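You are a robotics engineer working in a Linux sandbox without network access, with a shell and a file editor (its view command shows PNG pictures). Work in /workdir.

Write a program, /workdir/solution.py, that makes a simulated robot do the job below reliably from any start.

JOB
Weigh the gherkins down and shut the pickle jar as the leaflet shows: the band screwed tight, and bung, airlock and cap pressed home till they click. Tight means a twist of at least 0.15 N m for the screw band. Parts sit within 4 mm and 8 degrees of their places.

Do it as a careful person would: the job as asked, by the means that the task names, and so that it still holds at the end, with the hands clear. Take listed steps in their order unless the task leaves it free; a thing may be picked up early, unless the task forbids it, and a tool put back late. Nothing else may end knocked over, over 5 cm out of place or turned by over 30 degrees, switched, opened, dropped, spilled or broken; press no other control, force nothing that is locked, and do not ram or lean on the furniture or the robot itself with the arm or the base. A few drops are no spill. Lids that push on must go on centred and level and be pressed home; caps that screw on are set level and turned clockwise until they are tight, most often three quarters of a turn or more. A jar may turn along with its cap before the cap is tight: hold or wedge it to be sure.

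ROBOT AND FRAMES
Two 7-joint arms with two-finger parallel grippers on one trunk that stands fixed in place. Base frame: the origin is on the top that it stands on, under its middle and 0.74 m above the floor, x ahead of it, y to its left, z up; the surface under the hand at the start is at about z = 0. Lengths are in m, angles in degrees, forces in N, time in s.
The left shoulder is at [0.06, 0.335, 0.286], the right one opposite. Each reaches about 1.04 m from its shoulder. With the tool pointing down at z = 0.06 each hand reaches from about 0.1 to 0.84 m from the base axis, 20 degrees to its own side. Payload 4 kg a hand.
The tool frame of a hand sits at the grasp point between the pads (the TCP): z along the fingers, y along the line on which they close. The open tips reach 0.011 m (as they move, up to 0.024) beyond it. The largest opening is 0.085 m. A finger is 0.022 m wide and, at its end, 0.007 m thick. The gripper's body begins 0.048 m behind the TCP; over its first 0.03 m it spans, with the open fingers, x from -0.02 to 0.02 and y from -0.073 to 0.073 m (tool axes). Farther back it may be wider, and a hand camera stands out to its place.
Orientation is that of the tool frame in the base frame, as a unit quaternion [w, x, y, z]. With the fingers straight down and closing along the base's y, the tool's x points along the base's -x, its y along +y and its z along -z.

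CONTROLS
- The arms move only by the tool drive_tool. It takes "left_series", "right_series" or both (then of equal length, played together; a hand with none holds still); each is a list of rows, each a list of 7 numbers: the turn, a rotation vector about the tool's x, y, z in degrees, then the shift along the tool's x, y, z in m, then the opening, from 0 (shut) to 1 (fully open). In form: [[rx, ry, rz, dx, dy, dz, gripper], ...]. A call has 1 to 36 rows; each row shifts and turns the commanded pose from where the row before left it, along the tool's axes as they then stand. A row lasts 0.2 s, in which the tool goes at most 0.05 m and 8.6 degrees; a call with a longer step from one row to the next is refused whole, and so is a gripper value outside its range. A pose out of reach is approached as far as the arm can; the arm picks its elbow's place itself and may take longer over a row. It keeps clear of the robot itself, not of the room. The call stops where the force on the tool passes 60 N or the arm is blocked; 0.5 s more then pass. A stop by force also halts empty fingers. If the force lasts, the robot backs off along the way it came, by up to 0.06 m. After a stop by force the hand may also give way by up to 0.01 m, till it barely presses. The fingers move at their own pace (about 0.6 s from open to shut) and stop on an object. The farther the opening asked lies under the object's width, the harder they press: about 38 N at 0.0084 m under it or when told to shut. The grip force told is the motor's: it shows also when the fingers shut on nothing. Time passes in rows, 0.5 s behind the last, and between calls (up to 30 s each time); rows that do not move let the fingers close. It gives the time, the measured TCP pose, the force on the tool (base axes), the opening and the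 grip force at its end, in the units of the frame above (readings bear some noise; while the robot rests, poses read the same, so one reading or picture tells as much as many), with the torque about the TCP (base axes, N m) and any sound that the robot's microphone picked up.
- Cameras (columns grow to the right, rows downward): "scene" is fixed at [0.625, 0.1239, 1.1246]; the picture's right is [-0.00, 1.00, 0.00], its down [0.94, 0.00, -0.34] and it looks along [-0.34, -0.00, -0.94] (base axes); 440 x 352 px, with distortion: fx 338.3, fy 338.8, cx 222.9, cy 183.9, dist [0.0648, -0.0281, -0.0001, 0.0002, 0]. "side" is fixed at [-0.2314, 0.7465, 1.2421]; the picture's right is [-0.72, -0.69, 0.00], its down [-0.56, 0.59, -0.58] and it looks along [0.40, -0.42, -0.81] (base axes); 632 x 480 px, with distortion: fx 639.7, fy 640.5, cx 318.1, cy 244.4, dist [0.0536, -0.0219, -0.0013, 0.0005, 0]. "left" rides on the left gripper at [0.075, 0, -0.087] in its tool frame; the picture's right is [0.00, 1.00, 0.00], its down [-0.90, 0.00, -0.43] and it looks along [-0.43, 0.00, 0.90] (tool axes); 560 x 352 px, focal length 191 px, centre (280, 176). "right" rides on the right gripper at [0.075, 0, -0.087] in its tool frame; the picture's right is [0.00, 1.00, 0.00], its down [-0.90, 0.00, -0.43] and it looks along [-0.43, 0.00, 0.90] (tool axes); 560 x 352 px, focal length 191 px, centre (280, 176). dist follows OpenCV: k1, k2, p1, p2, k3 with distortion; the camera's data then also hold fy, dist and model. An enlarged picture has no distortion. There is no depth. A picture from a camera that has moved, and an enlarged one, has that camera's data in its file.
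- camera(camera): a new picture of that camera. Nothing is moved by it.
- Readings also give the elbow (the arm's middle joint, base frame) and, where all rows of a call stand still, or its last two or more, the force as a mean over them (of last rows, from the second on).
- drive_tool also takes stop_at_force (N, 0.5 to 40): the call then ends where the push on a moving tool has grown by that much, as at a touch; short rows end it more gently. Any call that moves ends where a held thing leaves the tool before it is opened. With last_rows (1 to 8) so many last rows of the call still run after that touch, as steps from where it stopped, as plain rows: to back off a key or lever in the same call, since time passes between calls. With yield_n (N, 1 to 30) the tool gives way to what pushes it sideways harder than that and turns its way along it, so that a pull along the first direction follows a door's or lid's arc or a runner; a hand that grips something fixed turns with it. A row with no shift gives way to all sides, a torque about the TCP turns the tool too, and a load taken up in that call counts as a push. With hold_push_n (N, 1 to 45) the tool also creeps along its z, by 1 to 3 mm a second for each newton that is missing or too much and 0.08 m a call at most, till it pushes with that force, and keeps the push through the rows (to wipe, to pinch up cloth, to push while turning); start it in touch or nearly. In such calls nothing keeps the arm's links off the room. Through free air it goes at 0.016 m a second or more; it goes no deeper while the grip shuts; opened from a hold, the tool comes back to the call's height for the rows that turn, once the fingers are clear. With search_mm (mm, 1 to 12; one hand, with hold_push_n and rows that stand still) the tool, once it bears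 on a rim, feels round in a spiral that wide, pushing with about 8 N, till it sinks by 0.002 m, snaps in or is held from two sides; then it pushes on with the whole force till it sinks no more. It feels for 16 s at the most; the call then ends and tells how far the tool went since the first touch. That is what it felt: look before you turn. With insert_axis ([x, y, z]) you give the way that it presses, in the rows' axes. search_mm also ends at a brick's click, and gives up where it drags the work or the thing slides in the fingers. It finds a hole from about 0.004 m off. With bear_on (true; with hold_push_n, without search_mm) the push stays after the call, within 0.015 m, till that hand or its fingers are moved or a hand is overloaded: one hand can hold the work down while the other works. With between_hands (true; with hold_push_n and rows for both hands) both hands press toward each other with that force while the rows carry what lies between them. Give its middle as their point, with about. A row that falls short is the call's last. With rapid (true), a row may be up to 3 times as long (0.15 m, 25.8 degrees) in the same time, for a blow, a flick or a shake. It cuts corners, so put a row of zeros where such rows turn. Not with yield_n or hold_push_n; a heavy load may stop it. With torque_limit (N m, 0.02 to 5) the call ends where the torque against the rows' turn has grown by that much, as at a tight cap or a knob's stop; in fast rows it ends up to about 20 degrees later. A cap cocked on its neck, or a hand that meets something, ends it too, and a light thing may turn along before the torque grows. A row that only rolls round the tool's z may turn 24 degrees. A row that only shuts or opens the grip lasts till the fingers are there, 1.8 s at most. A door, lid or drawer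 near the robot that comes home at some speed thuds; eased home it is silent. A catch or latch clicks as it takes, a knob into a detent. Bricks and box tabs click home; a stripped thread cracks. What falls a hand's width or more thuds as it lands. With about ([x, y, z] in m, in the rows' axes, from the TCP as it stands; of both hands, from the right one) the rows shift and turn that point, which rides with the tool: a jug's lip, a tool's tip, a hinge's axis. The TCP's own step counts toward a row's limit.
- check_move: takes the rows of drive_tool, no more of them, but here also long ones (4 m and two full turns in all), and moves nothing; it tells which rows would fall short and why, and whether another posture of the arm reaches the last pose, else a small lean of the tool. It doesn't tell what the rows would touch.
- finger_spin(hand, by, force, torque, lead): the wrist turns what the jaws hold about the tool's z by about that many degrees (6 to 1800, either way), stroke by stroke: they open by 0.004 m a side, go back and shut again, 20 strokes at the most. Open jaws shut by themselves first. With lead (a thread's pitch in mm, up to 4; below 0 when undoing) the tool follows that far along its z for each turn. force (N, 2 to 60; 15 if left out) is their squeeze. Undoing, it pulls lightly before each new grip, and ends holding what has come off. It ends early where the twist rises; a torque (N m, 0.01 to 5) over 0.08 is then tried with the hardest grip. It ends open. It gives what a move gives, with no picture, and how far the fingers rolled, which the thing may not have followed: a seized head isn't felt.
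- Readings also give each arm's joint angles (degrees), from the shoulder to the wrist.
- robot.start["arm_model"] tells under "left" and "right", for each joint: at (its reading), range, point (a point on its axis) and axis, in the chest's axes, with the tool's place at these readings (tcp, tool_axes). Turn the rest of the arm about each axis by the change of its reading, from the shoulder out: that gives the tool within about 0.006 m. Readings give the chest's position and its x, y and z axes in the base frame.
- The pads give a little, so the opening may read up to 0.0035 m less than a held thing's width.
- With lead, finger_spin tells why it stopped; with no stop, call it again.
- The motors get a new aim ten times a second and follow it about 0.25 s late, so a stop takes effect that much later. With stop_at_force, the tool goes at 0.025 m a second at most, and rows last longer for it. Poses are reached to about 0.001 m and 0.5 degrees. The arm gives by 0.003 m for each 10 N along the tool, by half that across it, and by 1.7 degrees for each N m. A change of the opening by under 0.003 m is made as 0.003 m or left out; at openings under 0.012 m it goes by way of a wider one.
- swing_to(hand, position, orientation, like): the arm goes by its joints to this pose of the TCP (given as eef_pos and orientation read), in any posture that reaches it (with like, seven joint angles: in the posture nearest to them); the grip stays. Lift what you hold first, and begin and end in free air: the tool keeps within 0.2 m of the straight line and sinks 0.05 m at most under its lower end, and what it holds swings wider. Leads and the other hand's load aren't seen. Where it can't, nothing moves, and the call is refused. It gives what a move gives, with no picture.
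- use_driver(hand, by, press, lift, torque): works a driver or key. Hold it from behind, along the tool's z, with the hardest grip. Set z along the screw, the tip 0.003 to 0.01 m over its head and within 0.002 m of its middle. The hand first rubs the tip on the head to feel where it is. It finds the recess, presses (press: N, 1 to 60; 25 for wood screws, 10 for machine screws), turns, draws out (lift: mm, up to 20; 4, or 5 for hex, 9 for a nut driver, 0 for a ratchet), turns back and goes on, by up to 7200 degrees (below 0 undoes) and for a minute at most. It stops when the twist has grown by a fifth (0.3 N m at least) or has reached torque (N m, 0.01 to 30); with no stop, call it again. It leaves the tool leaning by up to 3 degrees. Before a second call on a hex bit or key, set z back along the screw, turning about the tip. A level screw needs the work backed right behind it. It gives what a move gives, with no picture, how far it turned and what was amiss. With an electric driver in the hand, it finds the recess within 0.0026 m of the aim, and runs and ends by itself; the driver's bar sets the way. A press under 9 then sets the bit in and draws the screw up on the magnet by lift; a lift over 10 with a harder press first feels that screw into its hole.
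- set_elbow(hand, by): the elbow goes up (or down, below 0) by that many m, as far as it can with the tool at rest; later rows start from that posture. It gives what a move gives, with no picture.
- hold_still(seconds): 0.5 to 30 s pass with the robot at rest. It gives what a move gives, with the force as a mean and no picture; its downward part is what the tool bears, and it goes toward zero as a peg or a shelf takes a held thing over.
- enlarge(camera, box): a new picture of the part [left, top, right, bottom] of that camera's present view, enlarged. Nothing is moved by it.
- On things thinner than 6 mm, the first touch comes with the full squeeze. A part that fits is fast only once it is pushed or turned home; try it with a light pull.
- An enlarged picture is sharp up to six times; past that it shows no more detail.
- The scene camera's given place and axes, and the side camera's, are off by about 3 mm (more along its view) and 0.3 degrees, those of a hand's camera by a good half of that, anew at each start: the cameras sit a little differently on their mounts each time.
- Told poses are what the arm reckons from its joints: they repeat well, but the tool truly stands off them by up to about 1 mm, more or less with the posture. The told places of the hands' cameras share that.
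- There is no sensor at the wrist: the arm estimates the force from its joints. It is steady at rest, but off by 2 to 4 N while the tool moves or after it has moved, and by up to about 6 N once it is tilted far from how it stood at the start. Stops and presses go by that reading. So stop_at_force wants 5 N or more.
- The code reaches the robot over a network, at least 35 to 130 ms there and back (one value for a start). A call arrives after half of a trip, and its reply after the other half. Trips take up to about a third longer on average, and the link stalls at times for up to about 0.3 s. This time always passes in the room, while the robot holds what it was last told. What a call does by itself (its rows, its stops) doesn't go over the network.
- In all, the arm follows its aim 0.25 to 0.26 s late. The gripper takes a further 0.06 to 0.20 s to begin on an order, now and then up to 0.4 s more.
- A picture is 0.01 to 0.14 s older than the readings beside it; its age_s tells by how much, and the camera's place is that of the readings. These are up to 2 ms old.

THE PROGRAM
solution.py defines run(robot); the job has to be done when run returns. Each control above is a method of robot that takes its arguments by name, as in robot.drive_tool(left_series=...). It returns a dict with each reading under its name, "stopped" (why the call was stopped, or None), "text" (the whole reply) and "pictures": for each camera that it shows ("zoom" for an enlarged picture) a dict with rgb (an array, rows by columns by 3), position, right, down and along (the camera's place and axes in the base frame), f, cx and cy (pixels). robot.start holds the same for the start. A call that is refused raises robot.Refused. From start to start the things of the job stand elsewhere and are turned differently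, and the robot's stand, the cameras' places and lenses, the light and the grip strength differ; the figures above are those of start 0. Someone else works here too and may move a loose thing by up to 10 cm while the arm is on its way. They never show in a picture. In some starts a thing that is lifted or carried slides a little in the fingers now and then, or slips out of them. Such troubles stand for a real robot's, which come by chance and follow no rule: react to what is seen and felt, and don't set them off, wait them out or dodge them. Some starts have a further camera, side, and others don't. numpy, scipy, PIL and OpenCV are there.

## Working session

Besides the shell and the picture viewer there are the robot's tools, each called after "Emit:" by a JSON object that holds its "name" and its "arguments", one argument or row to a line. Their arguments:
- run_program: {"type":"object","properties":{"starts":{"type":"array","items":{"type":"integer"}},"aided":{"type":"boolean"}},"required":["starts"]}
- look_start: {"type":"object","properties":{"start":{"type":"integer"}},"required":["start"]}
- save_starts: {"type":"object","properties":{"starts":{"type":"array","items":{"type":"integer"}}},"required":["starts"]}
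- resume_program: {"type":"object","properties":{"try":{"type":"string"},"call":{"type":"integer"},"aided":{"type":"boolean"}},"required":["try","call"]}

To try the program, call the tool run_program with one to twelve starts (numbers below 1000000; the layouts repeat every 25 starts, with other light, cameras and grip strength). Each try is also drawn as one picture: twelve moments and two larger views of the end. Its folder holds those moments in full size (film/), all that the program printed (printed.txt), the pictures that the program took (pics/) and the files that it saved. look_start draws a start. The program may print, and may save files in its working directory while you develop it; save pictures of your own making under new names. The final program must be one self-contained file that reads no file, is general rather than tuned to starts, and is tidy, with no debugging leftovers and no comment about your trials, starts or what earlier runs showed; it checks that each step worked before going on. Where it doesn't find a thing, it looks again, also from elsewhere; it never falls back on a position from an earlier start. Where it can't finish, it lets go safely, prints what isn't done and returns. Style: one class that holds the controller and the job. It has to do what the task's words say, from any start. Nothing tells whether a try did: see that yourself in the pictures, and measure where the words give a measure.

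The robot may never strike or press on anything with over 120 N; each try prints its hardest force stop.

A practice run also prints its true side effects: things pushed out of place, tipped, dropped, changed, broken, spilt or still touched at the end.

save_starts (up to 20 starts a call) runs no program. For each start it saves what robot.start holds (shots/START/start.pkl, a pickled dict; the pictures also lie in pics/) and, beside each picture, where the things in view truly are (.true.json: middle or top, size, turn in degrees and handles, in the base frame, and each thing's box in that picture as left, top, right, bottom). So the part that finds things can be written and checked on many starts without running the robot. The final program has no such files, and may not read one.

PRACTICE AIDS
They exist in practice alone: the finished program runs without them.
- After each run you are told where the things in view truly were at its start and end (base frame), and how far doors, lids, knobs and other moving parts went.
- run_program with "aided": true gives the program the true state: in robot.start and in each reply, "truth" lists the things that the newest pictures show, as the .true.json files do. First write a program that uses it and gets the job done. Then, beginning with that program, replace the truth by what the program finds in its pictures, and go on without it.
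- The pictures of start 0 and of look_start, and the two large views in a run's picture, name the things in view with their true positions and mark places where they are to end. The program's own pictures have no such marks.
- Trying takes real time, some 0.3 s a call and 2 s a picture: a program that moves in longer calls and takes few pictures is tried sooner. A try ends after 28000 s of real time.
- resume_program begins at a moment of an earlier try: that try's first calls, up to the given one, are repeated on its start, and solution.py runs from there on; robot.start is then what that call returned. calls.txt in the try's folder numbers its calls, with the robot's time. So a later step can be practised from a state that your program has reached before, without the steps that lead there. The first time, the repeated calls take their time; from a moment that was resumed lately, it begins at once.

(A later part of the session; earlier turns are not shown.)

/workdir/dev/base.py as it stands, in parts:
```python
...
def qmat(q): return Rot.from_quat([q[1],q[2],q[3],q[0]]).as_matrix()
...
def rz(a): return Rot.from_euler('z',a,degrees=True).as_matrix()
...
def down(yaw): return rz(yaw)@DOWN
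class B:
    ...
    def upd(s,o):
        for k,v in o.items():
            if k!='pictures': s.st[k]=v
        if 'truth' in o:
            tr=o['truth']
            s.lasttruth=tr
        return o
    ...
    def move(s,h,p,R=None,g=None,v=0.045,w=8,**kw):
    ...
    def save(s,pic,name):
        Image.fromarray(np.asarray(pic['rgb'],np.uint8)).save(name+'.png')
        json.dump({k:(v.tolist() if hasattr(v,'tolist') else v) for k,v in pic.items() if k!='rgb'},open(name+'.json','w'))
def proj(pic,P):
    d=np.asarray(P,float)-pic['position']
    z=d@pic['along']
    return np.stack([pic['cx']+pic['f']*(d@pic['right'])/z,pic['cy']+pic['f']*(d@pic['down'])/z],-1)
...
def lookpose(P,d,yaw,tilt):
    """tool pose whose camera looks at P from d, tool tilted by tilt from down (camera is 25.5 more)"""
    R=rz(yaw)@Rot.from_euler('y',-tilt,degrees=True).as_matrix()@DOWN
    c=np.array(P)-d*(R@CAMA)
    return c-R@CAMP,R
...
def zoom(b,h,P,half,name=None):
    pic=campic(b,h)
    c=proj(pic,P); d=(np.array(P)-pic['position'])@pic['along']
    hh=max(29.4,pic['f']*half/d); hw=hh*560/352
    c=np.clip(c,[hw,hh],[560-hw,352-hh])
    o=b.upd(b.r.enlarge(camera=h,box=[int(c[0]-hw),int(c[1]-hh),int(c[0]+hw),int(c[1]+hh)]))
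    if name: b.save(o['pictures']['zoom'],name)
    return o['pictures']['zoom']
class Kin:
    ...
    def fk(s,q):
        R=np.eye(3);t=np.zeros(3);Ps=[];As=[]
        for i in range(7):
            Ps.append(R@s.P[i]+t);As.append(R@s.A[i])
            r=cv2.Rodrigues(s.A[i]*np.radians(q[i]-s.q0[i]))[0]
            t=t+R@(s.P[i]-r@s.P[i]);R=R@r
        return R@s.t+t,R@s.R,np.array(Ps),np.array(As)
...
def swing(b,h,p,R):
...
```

View /workdir/tmp/m1.png

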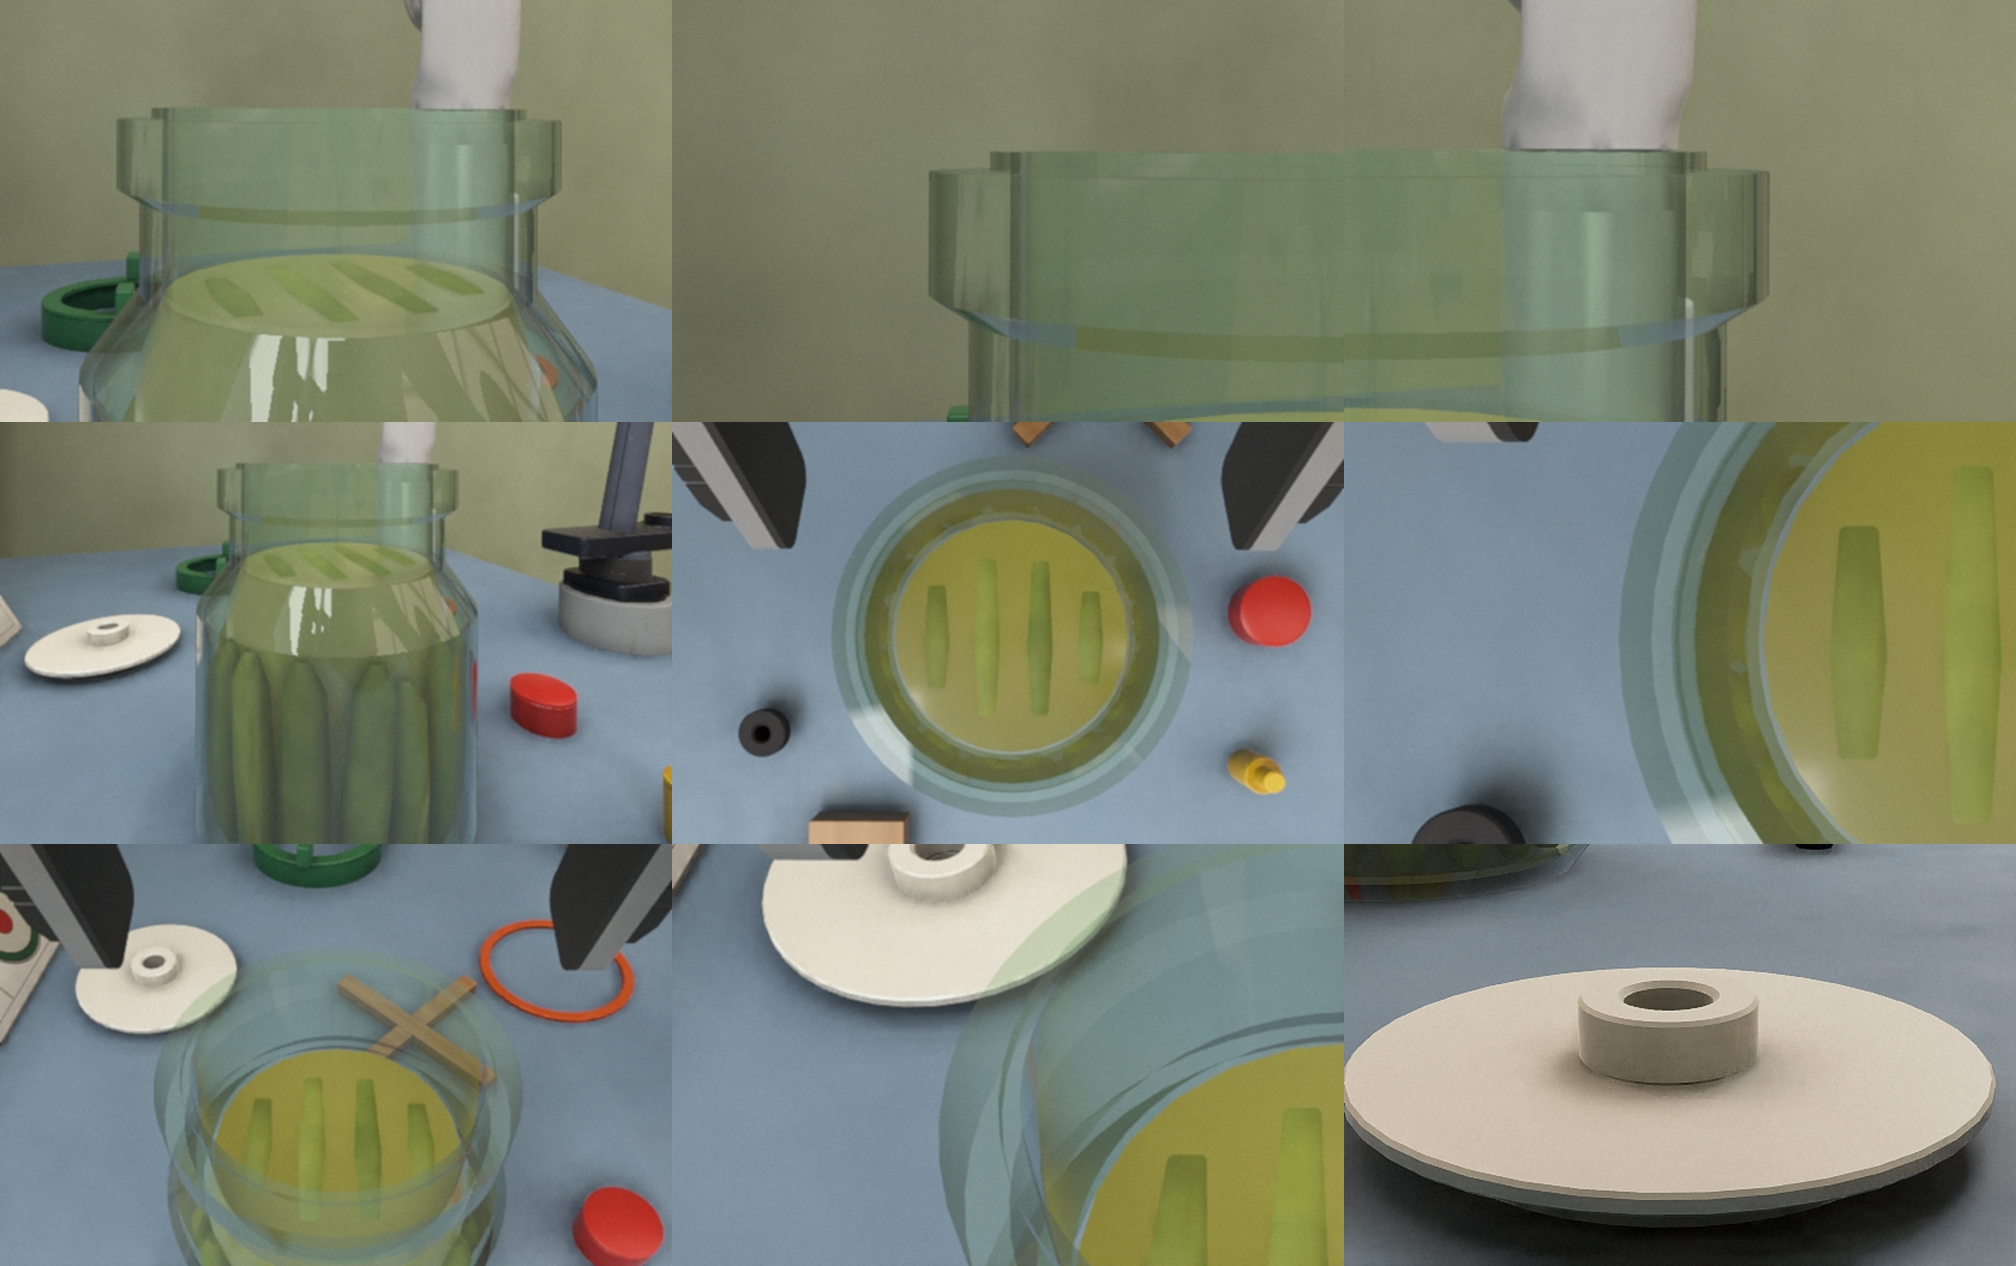

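```bash
cd /workdir; cat dev/base.py > solution.py; cat >> solution.py <<'E'
def run(robot):
    b=B(robot)
    swing(b,'right',[0.4,-0.25,0.3],down(30))
    P=np.array([0.485,0.158,0.022]); P=np.array([0.203,0.29,0.004])
    P=np.array([0.43,0.27,0.02])
    rng=np.random.default_rng(1); log=[]
    def shot(tag,cmd=None):
        pic=zoom(b,'left',P,0.06)
        log.append(dict(tag=tag,cmd=cmd,pic=pic,st={k:v for k,v in b.st.items() if k.startswith('left') or k=='t'}))
    p,R=lookpose(P,0.2,-90,0)
    swing(b,'left',[p[0],p[1],0.3],R); b.move('left',p,R); shot('a'); 
    b.upd(robot.hold_still(seconds=2)); shot('still')
    for k in range(3):
        b.upd(robot.drive_tool(left_series=[[0,0,0,0,0,0,1]])); shot('zero')
    for d in ([0.0005,0,0],[0.0005,0,0],[0.0005,0,0],[-0.0005,0,0],[-0.0005,0,0],[-0.0005,0,0],[0,0.001,0],[0,-0.001,0],[0,0.003,0],[0,-0.003,0],[0,0,0.02],[0,0,-0.02]):
        b.upd(robot.drive_tool(left_series=[[0,0,0,*d,1]])); shot('small',d)
    for yaw,tilt,d in((-90,-20,0.2),(-90,20,0.2),(-135,0,0.2),(-180,0,0.2),(-180,-15,0.25),(-135,0,0.3),(-45,0,0.16),(-20,0,0.2),(-90,0,0.2)):
        p,R=lookpose(P,d,yaw,tilt); b.move('left',p,R); shot('big')
    pickle.dump(log,open('log.pkl','wb'))
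E
```

```text
(no output)
```

Emit:
{"name": "run_program", "arguments": {
  "starts": [0]
}}

```text
start 0: the program ran to its end; ended at 56 s after 54 calls; force stops 0; side effects: none; picture: runs/008_start0/film.png
truly, at the start (base frame, m): pressing grid middle [0.203, 0.29, 0.018], turned 108.0 degrees; marble weight middle [0.522, 0.323, 0.016], turned -157.0 degrees; marble weight middle [0.287, 0.504, 0.016], turned 6.0 degrees; rubber seal middle [0.162, -0.144, 0.002], turned 178.0 degrees; jar lid middle [0.479, -0.124, 0.013], turned 178.0 degrees; airlock float middle [0.194, 0.18, 0.022], turned 2.0 degrees; screw band middle [0.359, -0.322, 0.023], turned -98.0 degrees; rubber bung middle [0.485, 0.158, 0.011], turned -22.0 degrees; airlock cup middle [0.392, 0.485, 0.018], turned -101.0 degrees; airlock cap middle [0.184, 0.085, 0.012], turned -88.0 degrees; pickle jar middle [0.34, 0.1, 0.088], turned -90.0 degrees; seal holder middle [0.285, -0.07, 0.006], turned -45.0 degrees; leaflet middle [0.68, -0.001, 0.133], turned -94.0 degrees; airlock holder middle [0.43, 0.27, 0.01], turned -90.0 degrees
truly, at the end (base frame, m): pressing grid middle [0.203, 0.29, 0.018], turned 108.0 degrees; marble weight middle [0.522, 0.323, 0.016], turned -157.0 degrees; marble weight middle [0.287, 0.504, 0.016], turned 6.0 degrees; rubber seal middle [0.162, -0.144, 0.002], turned 178.0 degrees; jar lid middle [0.479, -0.124, 0.013], turned 178.0 degrees; airlock float middle [0.194, 0.18, 0.022], turned 2.0 degrees; screw band middle [0.359, -0.322, 0.023], turned -98.0 degrees; rubber bung middle [0.485, 0.158, 0.011], turned -22.0 degrees; airlock cup middle [0.392, 0.485, 0.018], turned -101.0 degrees; airlock cap middle [0.184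, 0.085, 0.012], turned -88.0 degrees; airlock holder middle [0.43, 0.27, 0.01], turned -90.0 degrees; pickle jar middle [0.34, 0.1, 0.088], turned -90.0 degrees; seal holder middle [0.285, -0.07, 0.006], turned -45.0 degrees; leaflet middle [0.68, -0.001, 0.133], turned -94.0 degrees
swing right [ 0.4  -0.25  0.3 ] [  13.    7.    0.  101.   -0.   73. -163.] 0.0 -> [13.5, 6.8, 0.3, 100.7, 0.1, 72.6, -162.9] None 15.6
swing left [0.43  0.281 0.3  ] [  7.  10.  -0.  97.   0.  73. -97.] 0.0 -> [8.8, 9.8, 1.5, 96.9, 0.0, 73.3, -97.1] None 18.6
move left [0.43   0.2811 0.1135] err [ 0.  -0.8 -0.8] 0.36 None [0.2, -0.4, 0.7] 0.0851 []
move left [0.43   0.2484 0.1117] err [ 0.8  0.2 -0.1] 0.18 None [-0.7, 0.4, 0.7] 0.0851 []
move left [0.43   0.3124 0.1041] err [ 0.2 -0.4  0. ] 0.09 None [0.7, 0.2, 0.4] 0.0851 []
move left [0.4378 0.2778 0.1135] err [-0.2  0.5  0.3] 0.33 None [-0.4, 2.0, 0.6] 0.0851 []
move left [0.4411 0.27   0.1135] err [-0.3  0.5 -0. ] 0.47 None [-1.1, 0.0, 0.8] 0.0851 []
move left [0.4256 0.27   0.1624] err [ 0.6 -1.2  0. ] 0.29 None [0.3, -0.1, -0.5] 0.0851 []
move left [0.4683 0.3083 0.2038] err [-0.5  0.8  0.2] 0.62 None [0.6, 0.4, -0.4] 0.0851 []
move left [0.4343 0.2657 0.0774] err [ 1.4  0.4 -0.8] 0.52 None [-0.1, -0.7, 0.3] 0.0851 []
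move left [0.4196 0.2738 0.1135] err [-0.8  0.1 -0.5] 0.12 None [-0.7, 1.0, 0.1] 0.0851 []
move left [0.43   0.2811 0.1135] err [ 0.4 -0.7 -0. ] 0.38 None [-1.0, -0.8, 1.2] 0.0851 []
```

```bash
cd /workdir; cat > tmp/a1.py <<'E'
exec(open('dev/base.py').read())
from scipy.optimize import least_squares
np.set_printoptions(precision=2,suppress=True,linewidth=170)
L=pickle.load(open('runs/008_start0/log.pkl','rb'))
K=Kin(pickle.load(open('shots/0/start.pkl','rb')),'left')
def holes(pic):
    im=pic['rgb'].astype(float); m=(im[...,0]-im[...,2]>0.25*im[...,0])&(im[...,0]>90)
    n,lab,st,c=cv2.connectedComponentsWithStats(m.astype(np.uint8)); k=1+np.argmax(st[1:,4])
    cs,h=cv2.findContours((lab==k).astype(np.uint8),cv2.RETR_CCOMP,cv2.CHAIN_APPROX_NONE)
    cs=sorted([c for c,hh in zip(cs,h[0]) if hh[3]>=0],key=lambda c:-len(c))[:2]
    return np.array([cv2.fitEllipse(c)[0] for c in cs])+0.5
def hit(pic,uv,z):
    d=pic['along']+(uv[0]-pic['cx'])/pic['f']*pic['right']+(uv[1]-pic['cy'])/pic['f']*pic['down']
    return pic['position']+d*(z-pic['position'][2])/d[2]
for e in L:
    pic=e['pic'];st=e['st'];uv=holes(pic);e['uv']=uv
    p=np.array(st['left_eef_pos']);R=qmat(st['left_orientation'])
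    alt=dict(pic,position=p+R@[0.075,0,-0.0877],right=R[:,1],down=R@np.array([-0.9026,0,-0.4305]),along=R@CAMA)
    t,Q,_,_=K.fk(st['left_joint angles'])
    alt2=dict(pic,position=t+Q@[0.075,0,-0.0877],right=Q[:,1],down=Q@np.array([-0.9026,0,-0.4305]),along=Q@CAMA)
    e['alts']=[pic,alt,alt2]
    print(e['tag'],e['cmd'],'tcp',p*1000,'cam',pic['position']*1000,'told',hit(pic,uv[0],0.02)[:2]*1000,'tcp',hit(alt,uv[0],0.02)[:2]*1000,'fk',hit(alt2,uv[0],0.02)[:2]*1000)
for j in range(3):
    S=[e for e in L if e['tag']=='big']
    def res(x):
        r=[]
        for e in S:
            c=e['alts'][j];C=np.array([c['right'],c['down'],c['along']]).T
            C2=C@Rot.from_rotvec(x[3:6]).as_matrix()
            c2=dict(c,position=c['position']+C@x[:3],right=C2[:,0],down=C2[:,1],along=C2[:,2])
            for k in range(2): r+=list(hit(c2,e['uv'][k],0.02)[:2]-x[6+2*k:8+2*k])
        return np.r_[np.array(r)*1000,x[:3]*100,x[3:6]*60]
    o=least_squares(res,[0]*6+[.43,.3,.43,.24]);print(j,o.x[:3]*1000,np.degrees(o.x[3:6]),o.x[6:]*1000,o.fun[:-6].std())
E
python3 tmp/a1.py
```

```text
a None tcp [430.  280.3 112.7] cam [429.5 355.6 200.5] told [429.84 301.76] tcp [429.27 301.99] fk [429.21 302.  ]
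still None tcp [429.9 280.3 112.8] cam [429.4 355.6 200.5] told [429.44 301.47] tcp [428.93 301.67] fk [428.74 301.62]
zero None tcp [429.9 280.3 112.8] cam [429.4 355.6 200.5] told [429.73 301.8 ] tcp [429.19 302.01] fk [429.03 301.95]
zero None tcp [429.9 280.3 112.8] cam [429.4 355.6 200.5] told [429.49 301.49] tcp [428.95 301.7 ] fk [428.79 301.64]
zero None tcp [429.9 280.3 112.8] cam [429.4 355.6 200.5] told [429.83 302.19] tcp [429.28 302.39] fk [429.12 302.34]
small [0.0005, 0, 0] tcp [429.9 280.3 112.8] cam [429.4 355.6 200.5] told [429.52 301.51] tcp [429.01 301.71] fk [428.81 301.66]
small [0.0005, 0, 0] tcp [429.6 281.1 112.7] cam [429.3 356.6 200.3] told [429.63 301.72] tcp [428.9  301.72] fk [429.87 302.05]
small [0.0005, 0, 0] tcp [429.7 281.1 112.8] cam [429.3 356.6 200.4] told [429.5 301.7] tcp [428.86 301.67] fk [429.73 302.04]
small [-0.0005, 0, 0] tcp [429.6 281.1 112.7] cam [429.3 356.6 200.3] told [429.35 301.57] tcp [428.61 301.55] fk [429.53 301.24]
small [-0.0005, 0, 0] tcp [429.6 281.1 112.7] cam [429.3 356.6 200.3] told [429.75 302.15] tcp [429.01 302.12] fk [429.93 301.82]
small [-0.0005, 0, 0] tcp [429.7 280.2 113. ] cam [429.4 355.4 200.1] told [429.51 301.46] tcp [428.77 301.58] fk [429.48 301.61]
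small [0, 0.001, 0] tcp [430.7 280.2 112.7] cam [430.3 355.5 200.2] told [429.7  301.75] tcp [428.99 301.76] fk [429.92 301.68]
small [0, -0.001, 0] tcp [429.9 280.2 112.8] cam [429.4 355.6 200.2] told [429.76 301.67] tcp [429.21 301.68] fk [428.59 301.9 ]
small [0, 0.003, 0] tcp [433.  280.1 112.9] cam [432.4 355.5 200.2] told [429.51 301.45] tcp [429.01 301.35] fk [428.72 301.37]
small [0, -0.003, 0] tcp [430.4 280.3 112.4] cam [429.8 355.5 200. ] told [429.43 301.47] tcp [429.01 301.7 ] fk [429.02 301.46]
small [0, 0, 0.02] tcp [430.1 280.1  92.3] cam [429.8 355.2 180.5] told [429.58 301.48] tcp [429.36 301.74] fk [429.99 301.94]
small [0, 0, -0.02] tcp [429.4 279.9 112.9] cam [429.4 355.3 200.6] told [429.47 301.49] tcp [428.97 301.31] fk [429.38 301.56]
big None tcp [430.8 248.6 111.6] cam [431.4 289.1 219.5] told [429.31 301.21] tcp [428.68 301.26] fk [429.12 300.75]
big None tcp [430.2 312.  104.1] cam [430.2 413.  160.7] told [429.4  301.76] tcp [429.06 301.2 ] fk [429.73 301.7 ]
big None tcp [437.6 278.3 113.8] cam [490.7 331.3 201.3] told [431.28 301.84] tcp [430.14 302.39] fk [430.55 302.32]
big None tcp [440.8 270.5 113.5] cam [516.4 269.7 200.9] told [432.58 300.84] tcp [431.97 301.16] fk [432.26 301.53]
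big None tcp [426.2 268.8 162.4] cam [475.6 269.  266.6] told [432.34 300.74] tcp [432.03 300.84] fk [432.35 300.62]
big None tcp [467.8 309.1 204. ] cam [522.  362.9 290.7] told [431.49 302.27] tcp [430.42 301.65] fk [430.44 301.62]
big None tcp [435.7 266.1  76.6] cam [382.4 318.3 164.4] told [428.61 299.89] tcp [427.88 299.81] fk [427.8  299.94]
big None tcp [418.8 273.9 113. ] cam [348.6 299.6 200.8] told [427.99 299.09] tcp [427.86 298.82] fk [427.33 298.34]
big None tcp [430.4 280.4 113.5] cam [430.9 355.3 200.8] told [429.5  301.61] tcp [428.98 301.31] fk [428.81 301.9 ]
0 [1.07 0.9  0.62] [-0.23  0.03  0.01] [430.58 299.62 430.4  239.61] 0.17117532396985347
1 [1.93 1.64 0.22] [ 0.05 -0.12 -0.02] [430.28 299.72 429.97 239.64] 0.24665166447608014
2 [ 1.84  2.5  -0.68] [ 0.19 -0.08  0.05] [430.48 299.65 430.11 239.35] 0.3916292513383054
```

```bash
cd /workdir; cat > dev/meas.py <<'E'
exec(open('/workdir/dev/base.py').read())
from scipy.optimize import least_squares
np.set_printoptions(precision=2,suppress=True,linewidth=170)
def load(f,cal=None):
    c=json.load(open(f+'.json')); c={k:(np.array(v) if isinstance(v,list) else v) for k,v in c.items()}
    c['rgb']=np.array(Image.open(f+'.png').convert('RGB'))
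    if cal is not None:
        C=np.array([c['right'],c['down'],c['along']]).T
        c['position']=c['position']+C@(np.array(cal[:3])/1000); C=C@Rot.from_rotvec(np.radians(cal[3:])).as_matrix()
        c['right'],c['down'],c['along']=C.T
    return c
def ring(r,z,n=64):
    a=np.arange(n)*2*np.pi/n; return np.c_[r*np.cos(a),r*np.sin(a),np.full(n,z)]
def box(x0,x1,y0,y1,z): return np.array([[x1,y0,z],[x1,y1,z],[x0,y1,z],[x0,y0,z]],float)
def lathe(pr): return np.array([ring(r,z) for r,z in pr])
def edges(lofts,eye,crease=20):
    """visible edges: index pairs into the stacked vertices + fraction"""
    A=[];tris=[];off=0;out=[]
    V=np.concatenate([l.reshape(-1,3) for l in lofts])
    for l in lofts:
        m,n,_=l.shape; I=off+np.arange(m*n).reshape(m,n); J=np.roll(I,-1,1); off+=m*n
        N=np.cross(V[J[1:]]-V[I[:-1]],V[I[1:]]-V[J[:-1]]); N/=np.linalg.norm(N,axis=2,keepdims=True)+1e-12
        F=((eye-(V[I[:-1]]+V[J[1:]])/2)*N).sum(2)>0
        tris+=[np.stack([I[:-1],J[:-1],J[1:]],-1)[F],np.stack([I[:-1],J[1:],I[1:]],-1)[F]]
        for a,b,f1,f2,n1,n2 in((I[1:-1],J[1:-1],F[:-1],F[1:],N[:-1],N[1:]),(I[:-1],I[1:],F,np.roll(F,1,1),N,np.roll(N,1,1))):
            k=(f1!=f2)|(f1&((n1*n2).sum(2)<np.cos(np.radians(crease))))
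            out.append(np.c_[a[k],b[k],(f1!=f2)[k]])
    E=np.concatenate(out);T=V[np.concatenate(tris)]
    L=np.linalg.norm(V[E[:,0]]-V[E[:,1]],axis=1); cnt=np.ceil(L/2.0).astype(int)
    t=np.concatenate([(np.arange(c)+.5)/c for c in cnt if c]); E=np.repeat(E,cnt,0)
    P=V[E[:,0]]*(1-t[:,None])+V[E[:,1]]*t[:,None]
    D=P-eye; a,b,c=(T-eye).transpose(1,0,2)
    s=[D@np.cross(u,v).T for u,v in((a,b),(b,c),(c,a))]
    nn=np.cross(b-a,c-a); k=(a*nn).sum(1)/(D@nn.T-1e-12)
    hid=((s[0]<0)&(s[1]<0)&(s[2]<0)&(k<1-0.7/np.linalg.norm(D,axis=1)[:,None])).any(1)
    return E[~hid],t[~hid]
def pts(lofts,E,t):
    V=np.concatenate([l.reshape(-1,3) for l in lofts]); return V[E[:,0]]*(1-t[:,None])+V[E[:,1]]*t[:,None],V[E[:,1]]-V[E[:,0]]
def search(img,uv,nr,k):
    s=np.arange(-k-1,k+1.01,0.5); tg=np.c_[-nr[:,1],nr[:,0]]; pr=0
    for w in(-2,0,2):
        X=(uv[:,None]+s[None,:,None]*nr[:,None]+w*tg[:,None]-0.5).astype(np.float32)
        pr=pr+cv2.remap(img,X[...,0],X[...,1],cv2.INTER_LINEAR,borderMode=cv2.BORDER_REPLICATE)/3
    g=np.linalg.norm(pr[:,2:]-pr[:,:-2],axis=2); s=s[1:-1]
    pk=(g[:,1:-1]>=g[:,2:])&(g[:,1:-1]>g[:,:-2])
    sc=np.sqrt(g[:,1:-1])*pk*np.exp(-0.5*(s[1:-1]/(k*0.6))**2); i=sc.argmax(1)+1; r=np.arange(len(i))
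    d=0.5*(g[r,i-1]-g[r,i+1])/(g[r,i-1]-2*g[r,i]+g[r,i+1]-1e-9)
    return s[i]+0.5*np.clip(d,-1,1),g[r,i]*(sc.max(1)>0)
def fitshape(model,x0,free,pics,pose0,posefree,out,ks=(12,8,5,3,3,2),thr=2.5,clear=False):
    """mm units. pose: x,y,z,yaw,tilt"""
    x=dict(x0); names=free.split(); v=np.r_[[x[n] for n in names],np.array(pose0,float)[posefree],np.zeros(2*len(pics))]
    def unpack(v):
        d=dict(x0); d.update(zip(names,v)); p=np.array(pose0,float); p[posefree]=v[len(names):len(names)+len(posefree)]
        return model(**d),p[:3],rz(p[3])@Rot.from_euler('y',p[4],degrees=True).as_matrix(),v[len(names)+len(posefree):].reshape(-1,2),d,p
    imgs=[cv2.GaussianBlur(np.sqrt(p['rgb'].astype(np.float32))*16,(0,0),0.8) for p in pics]
    def pj(pic,P,sh): return proj(pic,P/1000+(sh[0]*pic['right']+sh[1]*pic['down'])/1000)
    for k in ks:
        lo,t,R,sh,_,_=unpack(v); S=[]
        for pic,img,s in zip(pics,imgs,sh):
            E,tt=edges(lo,R.T@(pic['position']*1000-t)); P,T=pts(lo,E,tt); P=P@R.T+t; T=T@R.T
            uv=pj(pic,P,s); tg=pj(pic,P+0.01*T,s)-uv; tg/=np.linalg.norm(tg,axis=1,keepdims=True); nr=np.c_[tg[:,1],-tg[:,0]]
            d,g=search(img,uv,nr,k); ok=(g>thr)&(uv[:,0]>3)&(uv[:,0]<557)&(uv[:,1]>3)&(uv[:,1]<349)
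            S.append((E[ok],tt[ok],(uv+d[:,None]*nr)[ok],nr[ok],uv,np.where(E[ok][:,2],1,0.5)))
        def res(v):
            lo,t,R,sh,_,_=unpack(v)
            return np.concatenate([((pj(pic,pts(lo,E,tt)[0]@R.T+t,s)-q)*nr).sum(1)*w for pic,s,(E,tt,q,nr,_,w) in zip(pics,sh,S)]+[sh.ravel()*2])
        o=least_squares(res,v,loss='cauchy',f_scale=k/5); v=o.x
    _,_,_,sh,d,p=unpack(v)
    print(out,{k:round(float(a),2) for k,a in d.items()},p,sh.ravel(),'mad',np.median(np.abs(o.fun)).round(2))
    ims=[]
    for pic,s in zip(pics,S):
        im=cv2.resize(pic['rgb'],None,fx=2,fy=2,interpolation=cv2.INTER_CUBIC)
        for u in s[4]: cv2.circle(im,(int(u[0]*32-8),int(u[1]*32-8)),16,(255,0,255),-1,cv2.LINE_AA,4)
        c=int(np.clip(s[4][:,0].mean()*2-380,0,360)); ims.append(im[:,c:c+760])
    Image.fromarray(np.hstack(ims)).save('/workdir/tmp/'+out+'.png')
E
cat > tmp/a2.py <<'E'
exec(open('dev/meas.py').read())
cl=[1.07,0.9,0.62,-0.23,0.03,0.01]
L=lambda *n:[load('runs/005_start0/'+a,cl) for a in n]
Rr=lambda *n:[load('runs/005_start0/'+a) for a in n]
fitshape(lambda r,c,h,rs,cs:[lathe([(0,0),(r,0),(r,h-c),(r-c,h),(rs,h),(rs,36-cs),(rs-cs,36),(0,36)])],dict(r=47,c=0.01,h=4,rs=6,cs=1),'r h rs',L('pressing_grid_0','pressing_grid_1'),[203,290,0,0,0],[0,1],'grid')
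fitshape(lambda r,c,h,rs,cs,H:[lathe([(0,0),(r,0),(r,h-c),(r-c,h),(rs,h),(rs,H-cs),(rs-cs,H),(0,H)])],dict(r=10.5,c=1,h=30,rs=5.5,cs=1,H=44),'r h rs c cs H',L('airlock_float_0','airlock_float_1'),[194,180,0,0,0],[0,1],'float')
fitshape(lambda r,c,H:[lathe([(0,0),(r,0),(r,H-c),(r-c,H),(0,H)])],dict(r=21,c=1,H=23),'r c H',L('airlock_cap_0','airlock_cap_1'),[184,85,0,0,0],[0,1],'cap')
fitshape(lambda r0,r1,h,r,c,rh,H:[lathe([(0,0),(r0,0),(r1,5),(r1,h),(r,h),(r,H-c),(r-c,H),(rh+1,H),(rh,H-1),(rh,5),(0,5)])],dict(r0=6.5,r1=8.5,h=12,r=14,c=1,rh=4.5,H=22),'r0 r1 h r c rh H',L('rubber_bung_0','rubber_bung_1'),[485,158,0,0,0],[0,1],'bung')
def weight(R,x0,h,c,hx,hw,hl,H):
    def seg(R,z):
        a=np.arccos(x0/R); a=np.linspace(-a,a,25); return np.c_[R*np.cos(a)-26.5,R*np.sin(a),np.full(25,z)]
    z=lambda s,z:s*0+[0,0,z]
    s=seg(R,0); b=lambda g,z:box(hx-26.5-hw+g,hx-26.5+hw-g,-hl+g,hl-g,z)
    return [np.array([z(s,0),s,seg(R,h-c),seg(R-c,h),z(s,h)]),np.array([z(b(0,h),h),b(0,h),b(0,H-0.7),b(0.7,H),z(b(0,h),H)])]
fitshape(weight,dict(R=45,x0=8,h=16,c=1.5,hx=25,hw=5,hl=17,H=32),'R x0 h c hx hw hl H',L('marble_weight_0','marble_weight_1','marble_weight_2'),[522,323,0,-157,0],[0,1,3],'weight')
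fitshape(lambda r,ri,H:[lathe([(ri,0.01),(ri,0),(r,0),(r,H),(ri,H),(ri,0.01)])],dict(r=61,ri=53,H=4.3),'r ri H',Rr('rubber_seal_0','rubber_seal_1'),[162,-144,0,0,0],[0,1],'seal')
fitshape(lambda rp,h0,h1,r,c,rb,rh,H:[lathe([(0,0),(rp,0),(rp,h0),(r,h0),(r,h1-c),(r-c,h1),(rb,h1),(rb,H-c),(rb-c,H),(rh+1.2,H),(rh,H-1.2),(rh,5),(0,5)])],dict(rp=47,h0=9,h1=13,r=61,c=0.8,rb=16,rh=8,H=25),'rp h0 h1 r c rb rh H',Rr('jar_lid_0','jar_lid_1','../007_start0/j8'),[479,-124,0,0,0],[0,1],'lid')
def band(r,ri,h,l0,l1,lw,H):
    z=lambda s,z,x:s*0+[x,0,z]
    lug=np.array([z(box(0,0,0,0,0),h,62),box(l0,l1,-lw,lw,h),box(l0,l1,-lw,lw,H-.7),box(l0+.7,l1-.7,-lw+.7,lw-.7,H),z(box(0,0,0,0,0),H,62)])
    return [lathe([(62,0.01),(62,0),(r,0),(r,h),(ri,h),(ri,h-3),(62,h-3),(62,0.01)]),lug,lug*[-1,-1,1]]
fitshape(band,dict(r=66,ri=52,h=26,l0=50,l1=74,lw=6,H=46),'r ri h l0 l1 lw H',Rr('screw_band_0','screw_band_1'),[359,-322,0,-98,0],[0,1,3],'band')
E
python3 tmp/a2.py; python3 - <<'E'
from PIL import Image
import numpy as np
def row(*n): return np.hstack([np.array(Image.open(f'/workdir/tmp/{a}.png')) for a in n])
R=[row('float','bung'),row('weight','cap')[:,:3040],row('lid','grid')[:,:3040],row('band','seal')]
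Image.fromarray(np.vstack(R)).resize((1976,1830),Image.LANCZOS).save('/workdir/tmp/m1.png')
E
```

```text
grid {'r': 47.66, 'c': 0.01, 'h': 0.88, 'rs': 6.98, 'cs': 1.0} [198.19 291.35   0.     0.     0.  ] [-1.55  4.87 -3.69  0.  ] mad 0.13
float {'r': 10.51, 'c': 0.02, 'h': 27.77, 'rs': 6.0, 'cs': 0.0, 'H': 42.64} [195.46 175.58   0.     0.     0.  ] [-1.22 -3.97  0.03 -2.95] mad 0.13
cap {'r': 20.83, 'c': 0.0, 'H': 20.66} [184.75  83.8    0.     0.     0.  ] [-0.35 -0.86  0.11 -0.01] mad 0.11
bung {'r0': 3.84, 'r1': 8.95, 'h': 15.52, 'r': 13.82, 'c': -0.04, 'rh': 3.77, 'H': 23.7} [485.93 158.23   0.     0.     0.  ] [ 0.5   0.09 -0.16 -1.47] mad 0.24
weight {'R': 45.39, 'x0': 8.1, 'h': 14.14, 'c': 0.01, 'hx': 24.05, 'hw': 5.13, 'hl': 16.19, 'H': 31.58} [ 523.4   322.33    0.   -156.73    0.  ] [ 0.24 -0.05  0.05  0.34 -0.02  0.04] mad 0.21
seal {'r': 60.45, 'ri': 52.22, 'H': 2.51} [ 159.58 -141.96    0.      0.      0.  ] [-0.14 -0.09  0.14  0.  ] mad 0.13
lid {'rp': 45.61, 'h0': 9.98, 'h1': 11.27, 'r': 60.45, 'c': 0.01, 'rb': 16.72, 'rh': 8.28, 'H': 24.95} [ 477.86 -120.83    0.      0.      0.  ] [-0.96 -1.26 -0.22  0.09  2.22 -1.53] mad 0.15
band {'r': 65.95, 'ri': 51.99, 'h': 22.55, 'l0': 50.73, 'l1': 73.19, 'lw': 5.89, 'H': 42.85} [ 358.91 -320.82    0.    -98.08    0.  ] [ 0.03 -2.79 -0.02  0.11] mad 0.26
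```

View /workdir/tmp/m1.png

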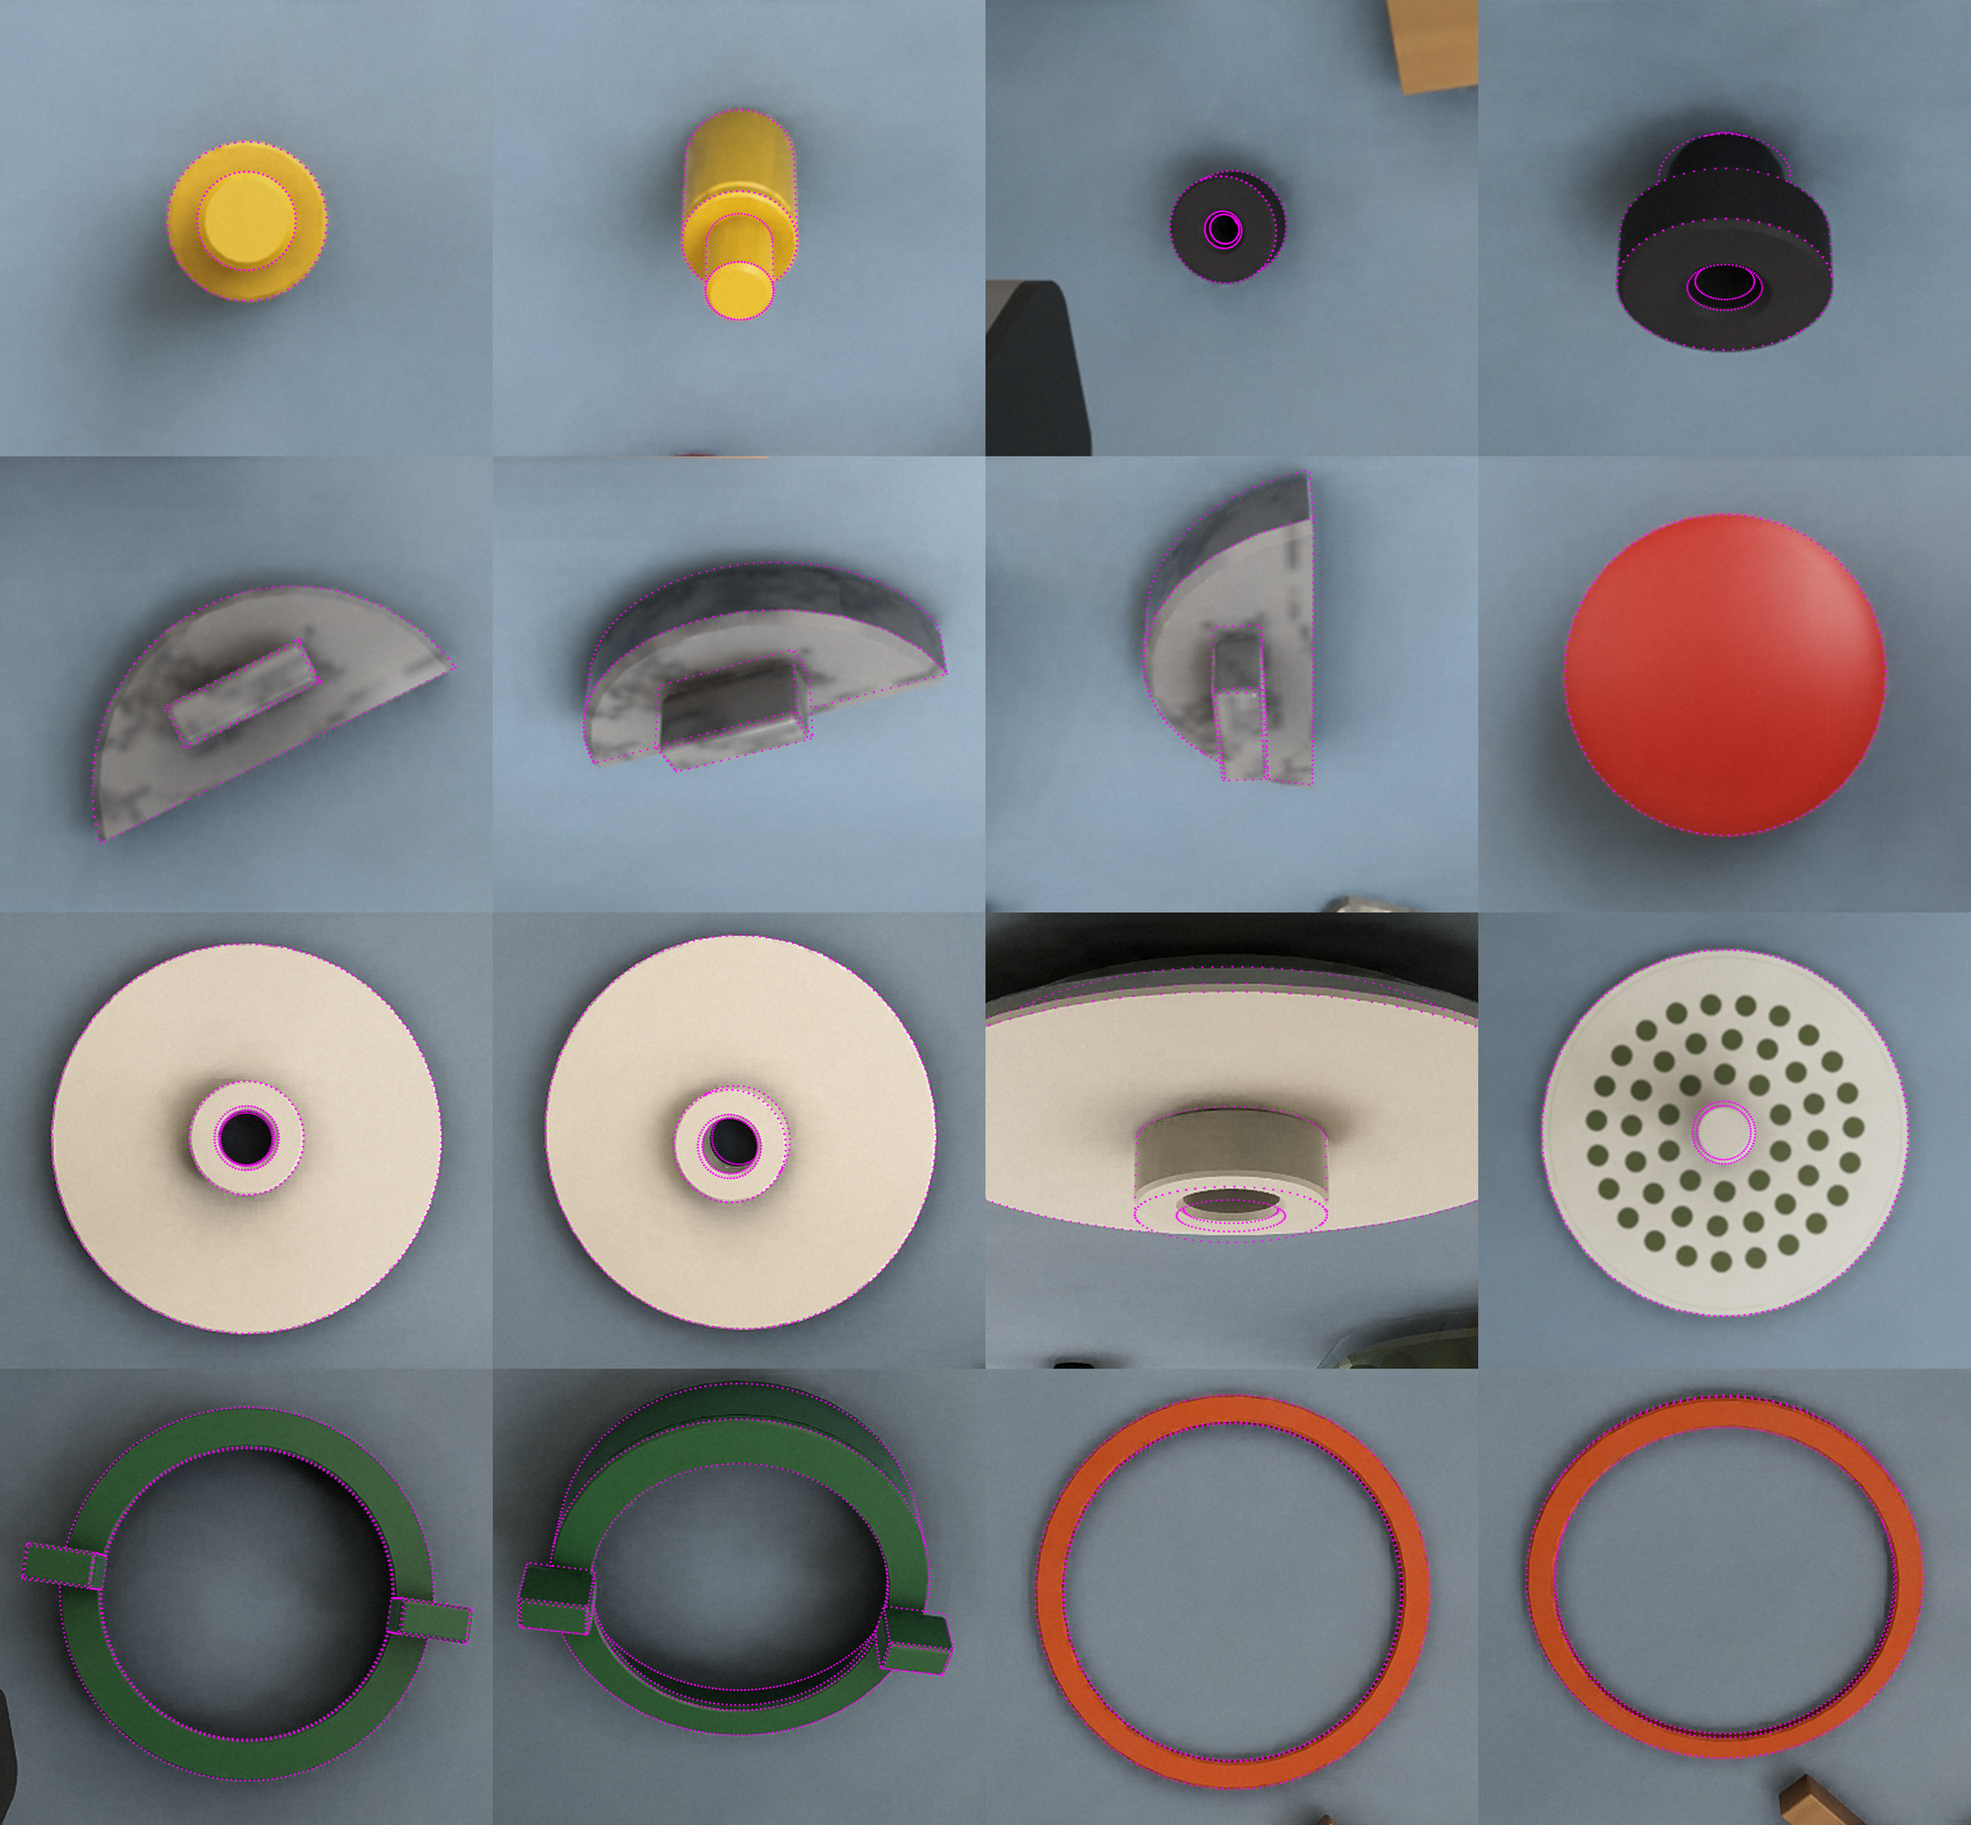

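```bash
cd /workdir; cat > tmp/a3.py <<'E'
exec(open('dev/base.py').read())
def pj(pic,P):
    d=np.asarray(P,float)-pic['position'];z=d@pic['along'];x=d@pic['right']/z;y=d@pic['down']/z
    if 'dist' in pic:
        k=pic['dist'];r=x*x+y*y;s=1+k[0]*r+k[1]*r*r;x,y=x*s,y*s
    return np.stack([pic['cx']+pic['f']*x,pic['cy']+pic.get('fy',pic['f'])*y],-1)
X,Y=np.meshgrid(np.arange(1.3,-0.4,-0.0035),np.arange(0.95,-0.95,-0.0035),indexing='ij');P=np.stack([X,Y,0*X],-1)
out=[]
for s,c in((0,'scene'),(1,'scene'),(5,'scene'),(9,'scene'),(4,'scene'),(3,'side'),(10,'scene'),(12,'side')):
    pic=pickle.load(open(f'shots/{s}/start.pkl','rb'))['pictures'][c]
    uv=(pj(pic,P)-.5).astype(np.float32);im=cv2.remap(pic['rgb'],uv[...,0],uv[...,1],cv2.INTER_LINEAR)
    for x in np.arange(-.25,1.3,.25): r=int((1.3-x)/.0035);im[r,::4]=(255,0,0) if abs(x)<.01 else 255
    for y in np.arange(-.75,.9,.25): r=int((.95-y)/.0035);im[::4,r]=(255,0,0) if abs(y)<.01 else 255
    cv2.putText(im,f'{s} {np.round(pic["position"],2)}',(5,20),0,.6,(255,255,0),2);out.append(im)
Image.fromarray(np.vstack([np.hstack(out[:4]),np.hstack(out[4:])])).save('tmp/m1.png')
E
python3 tmp/a3.py
```

```text
(no output)
```

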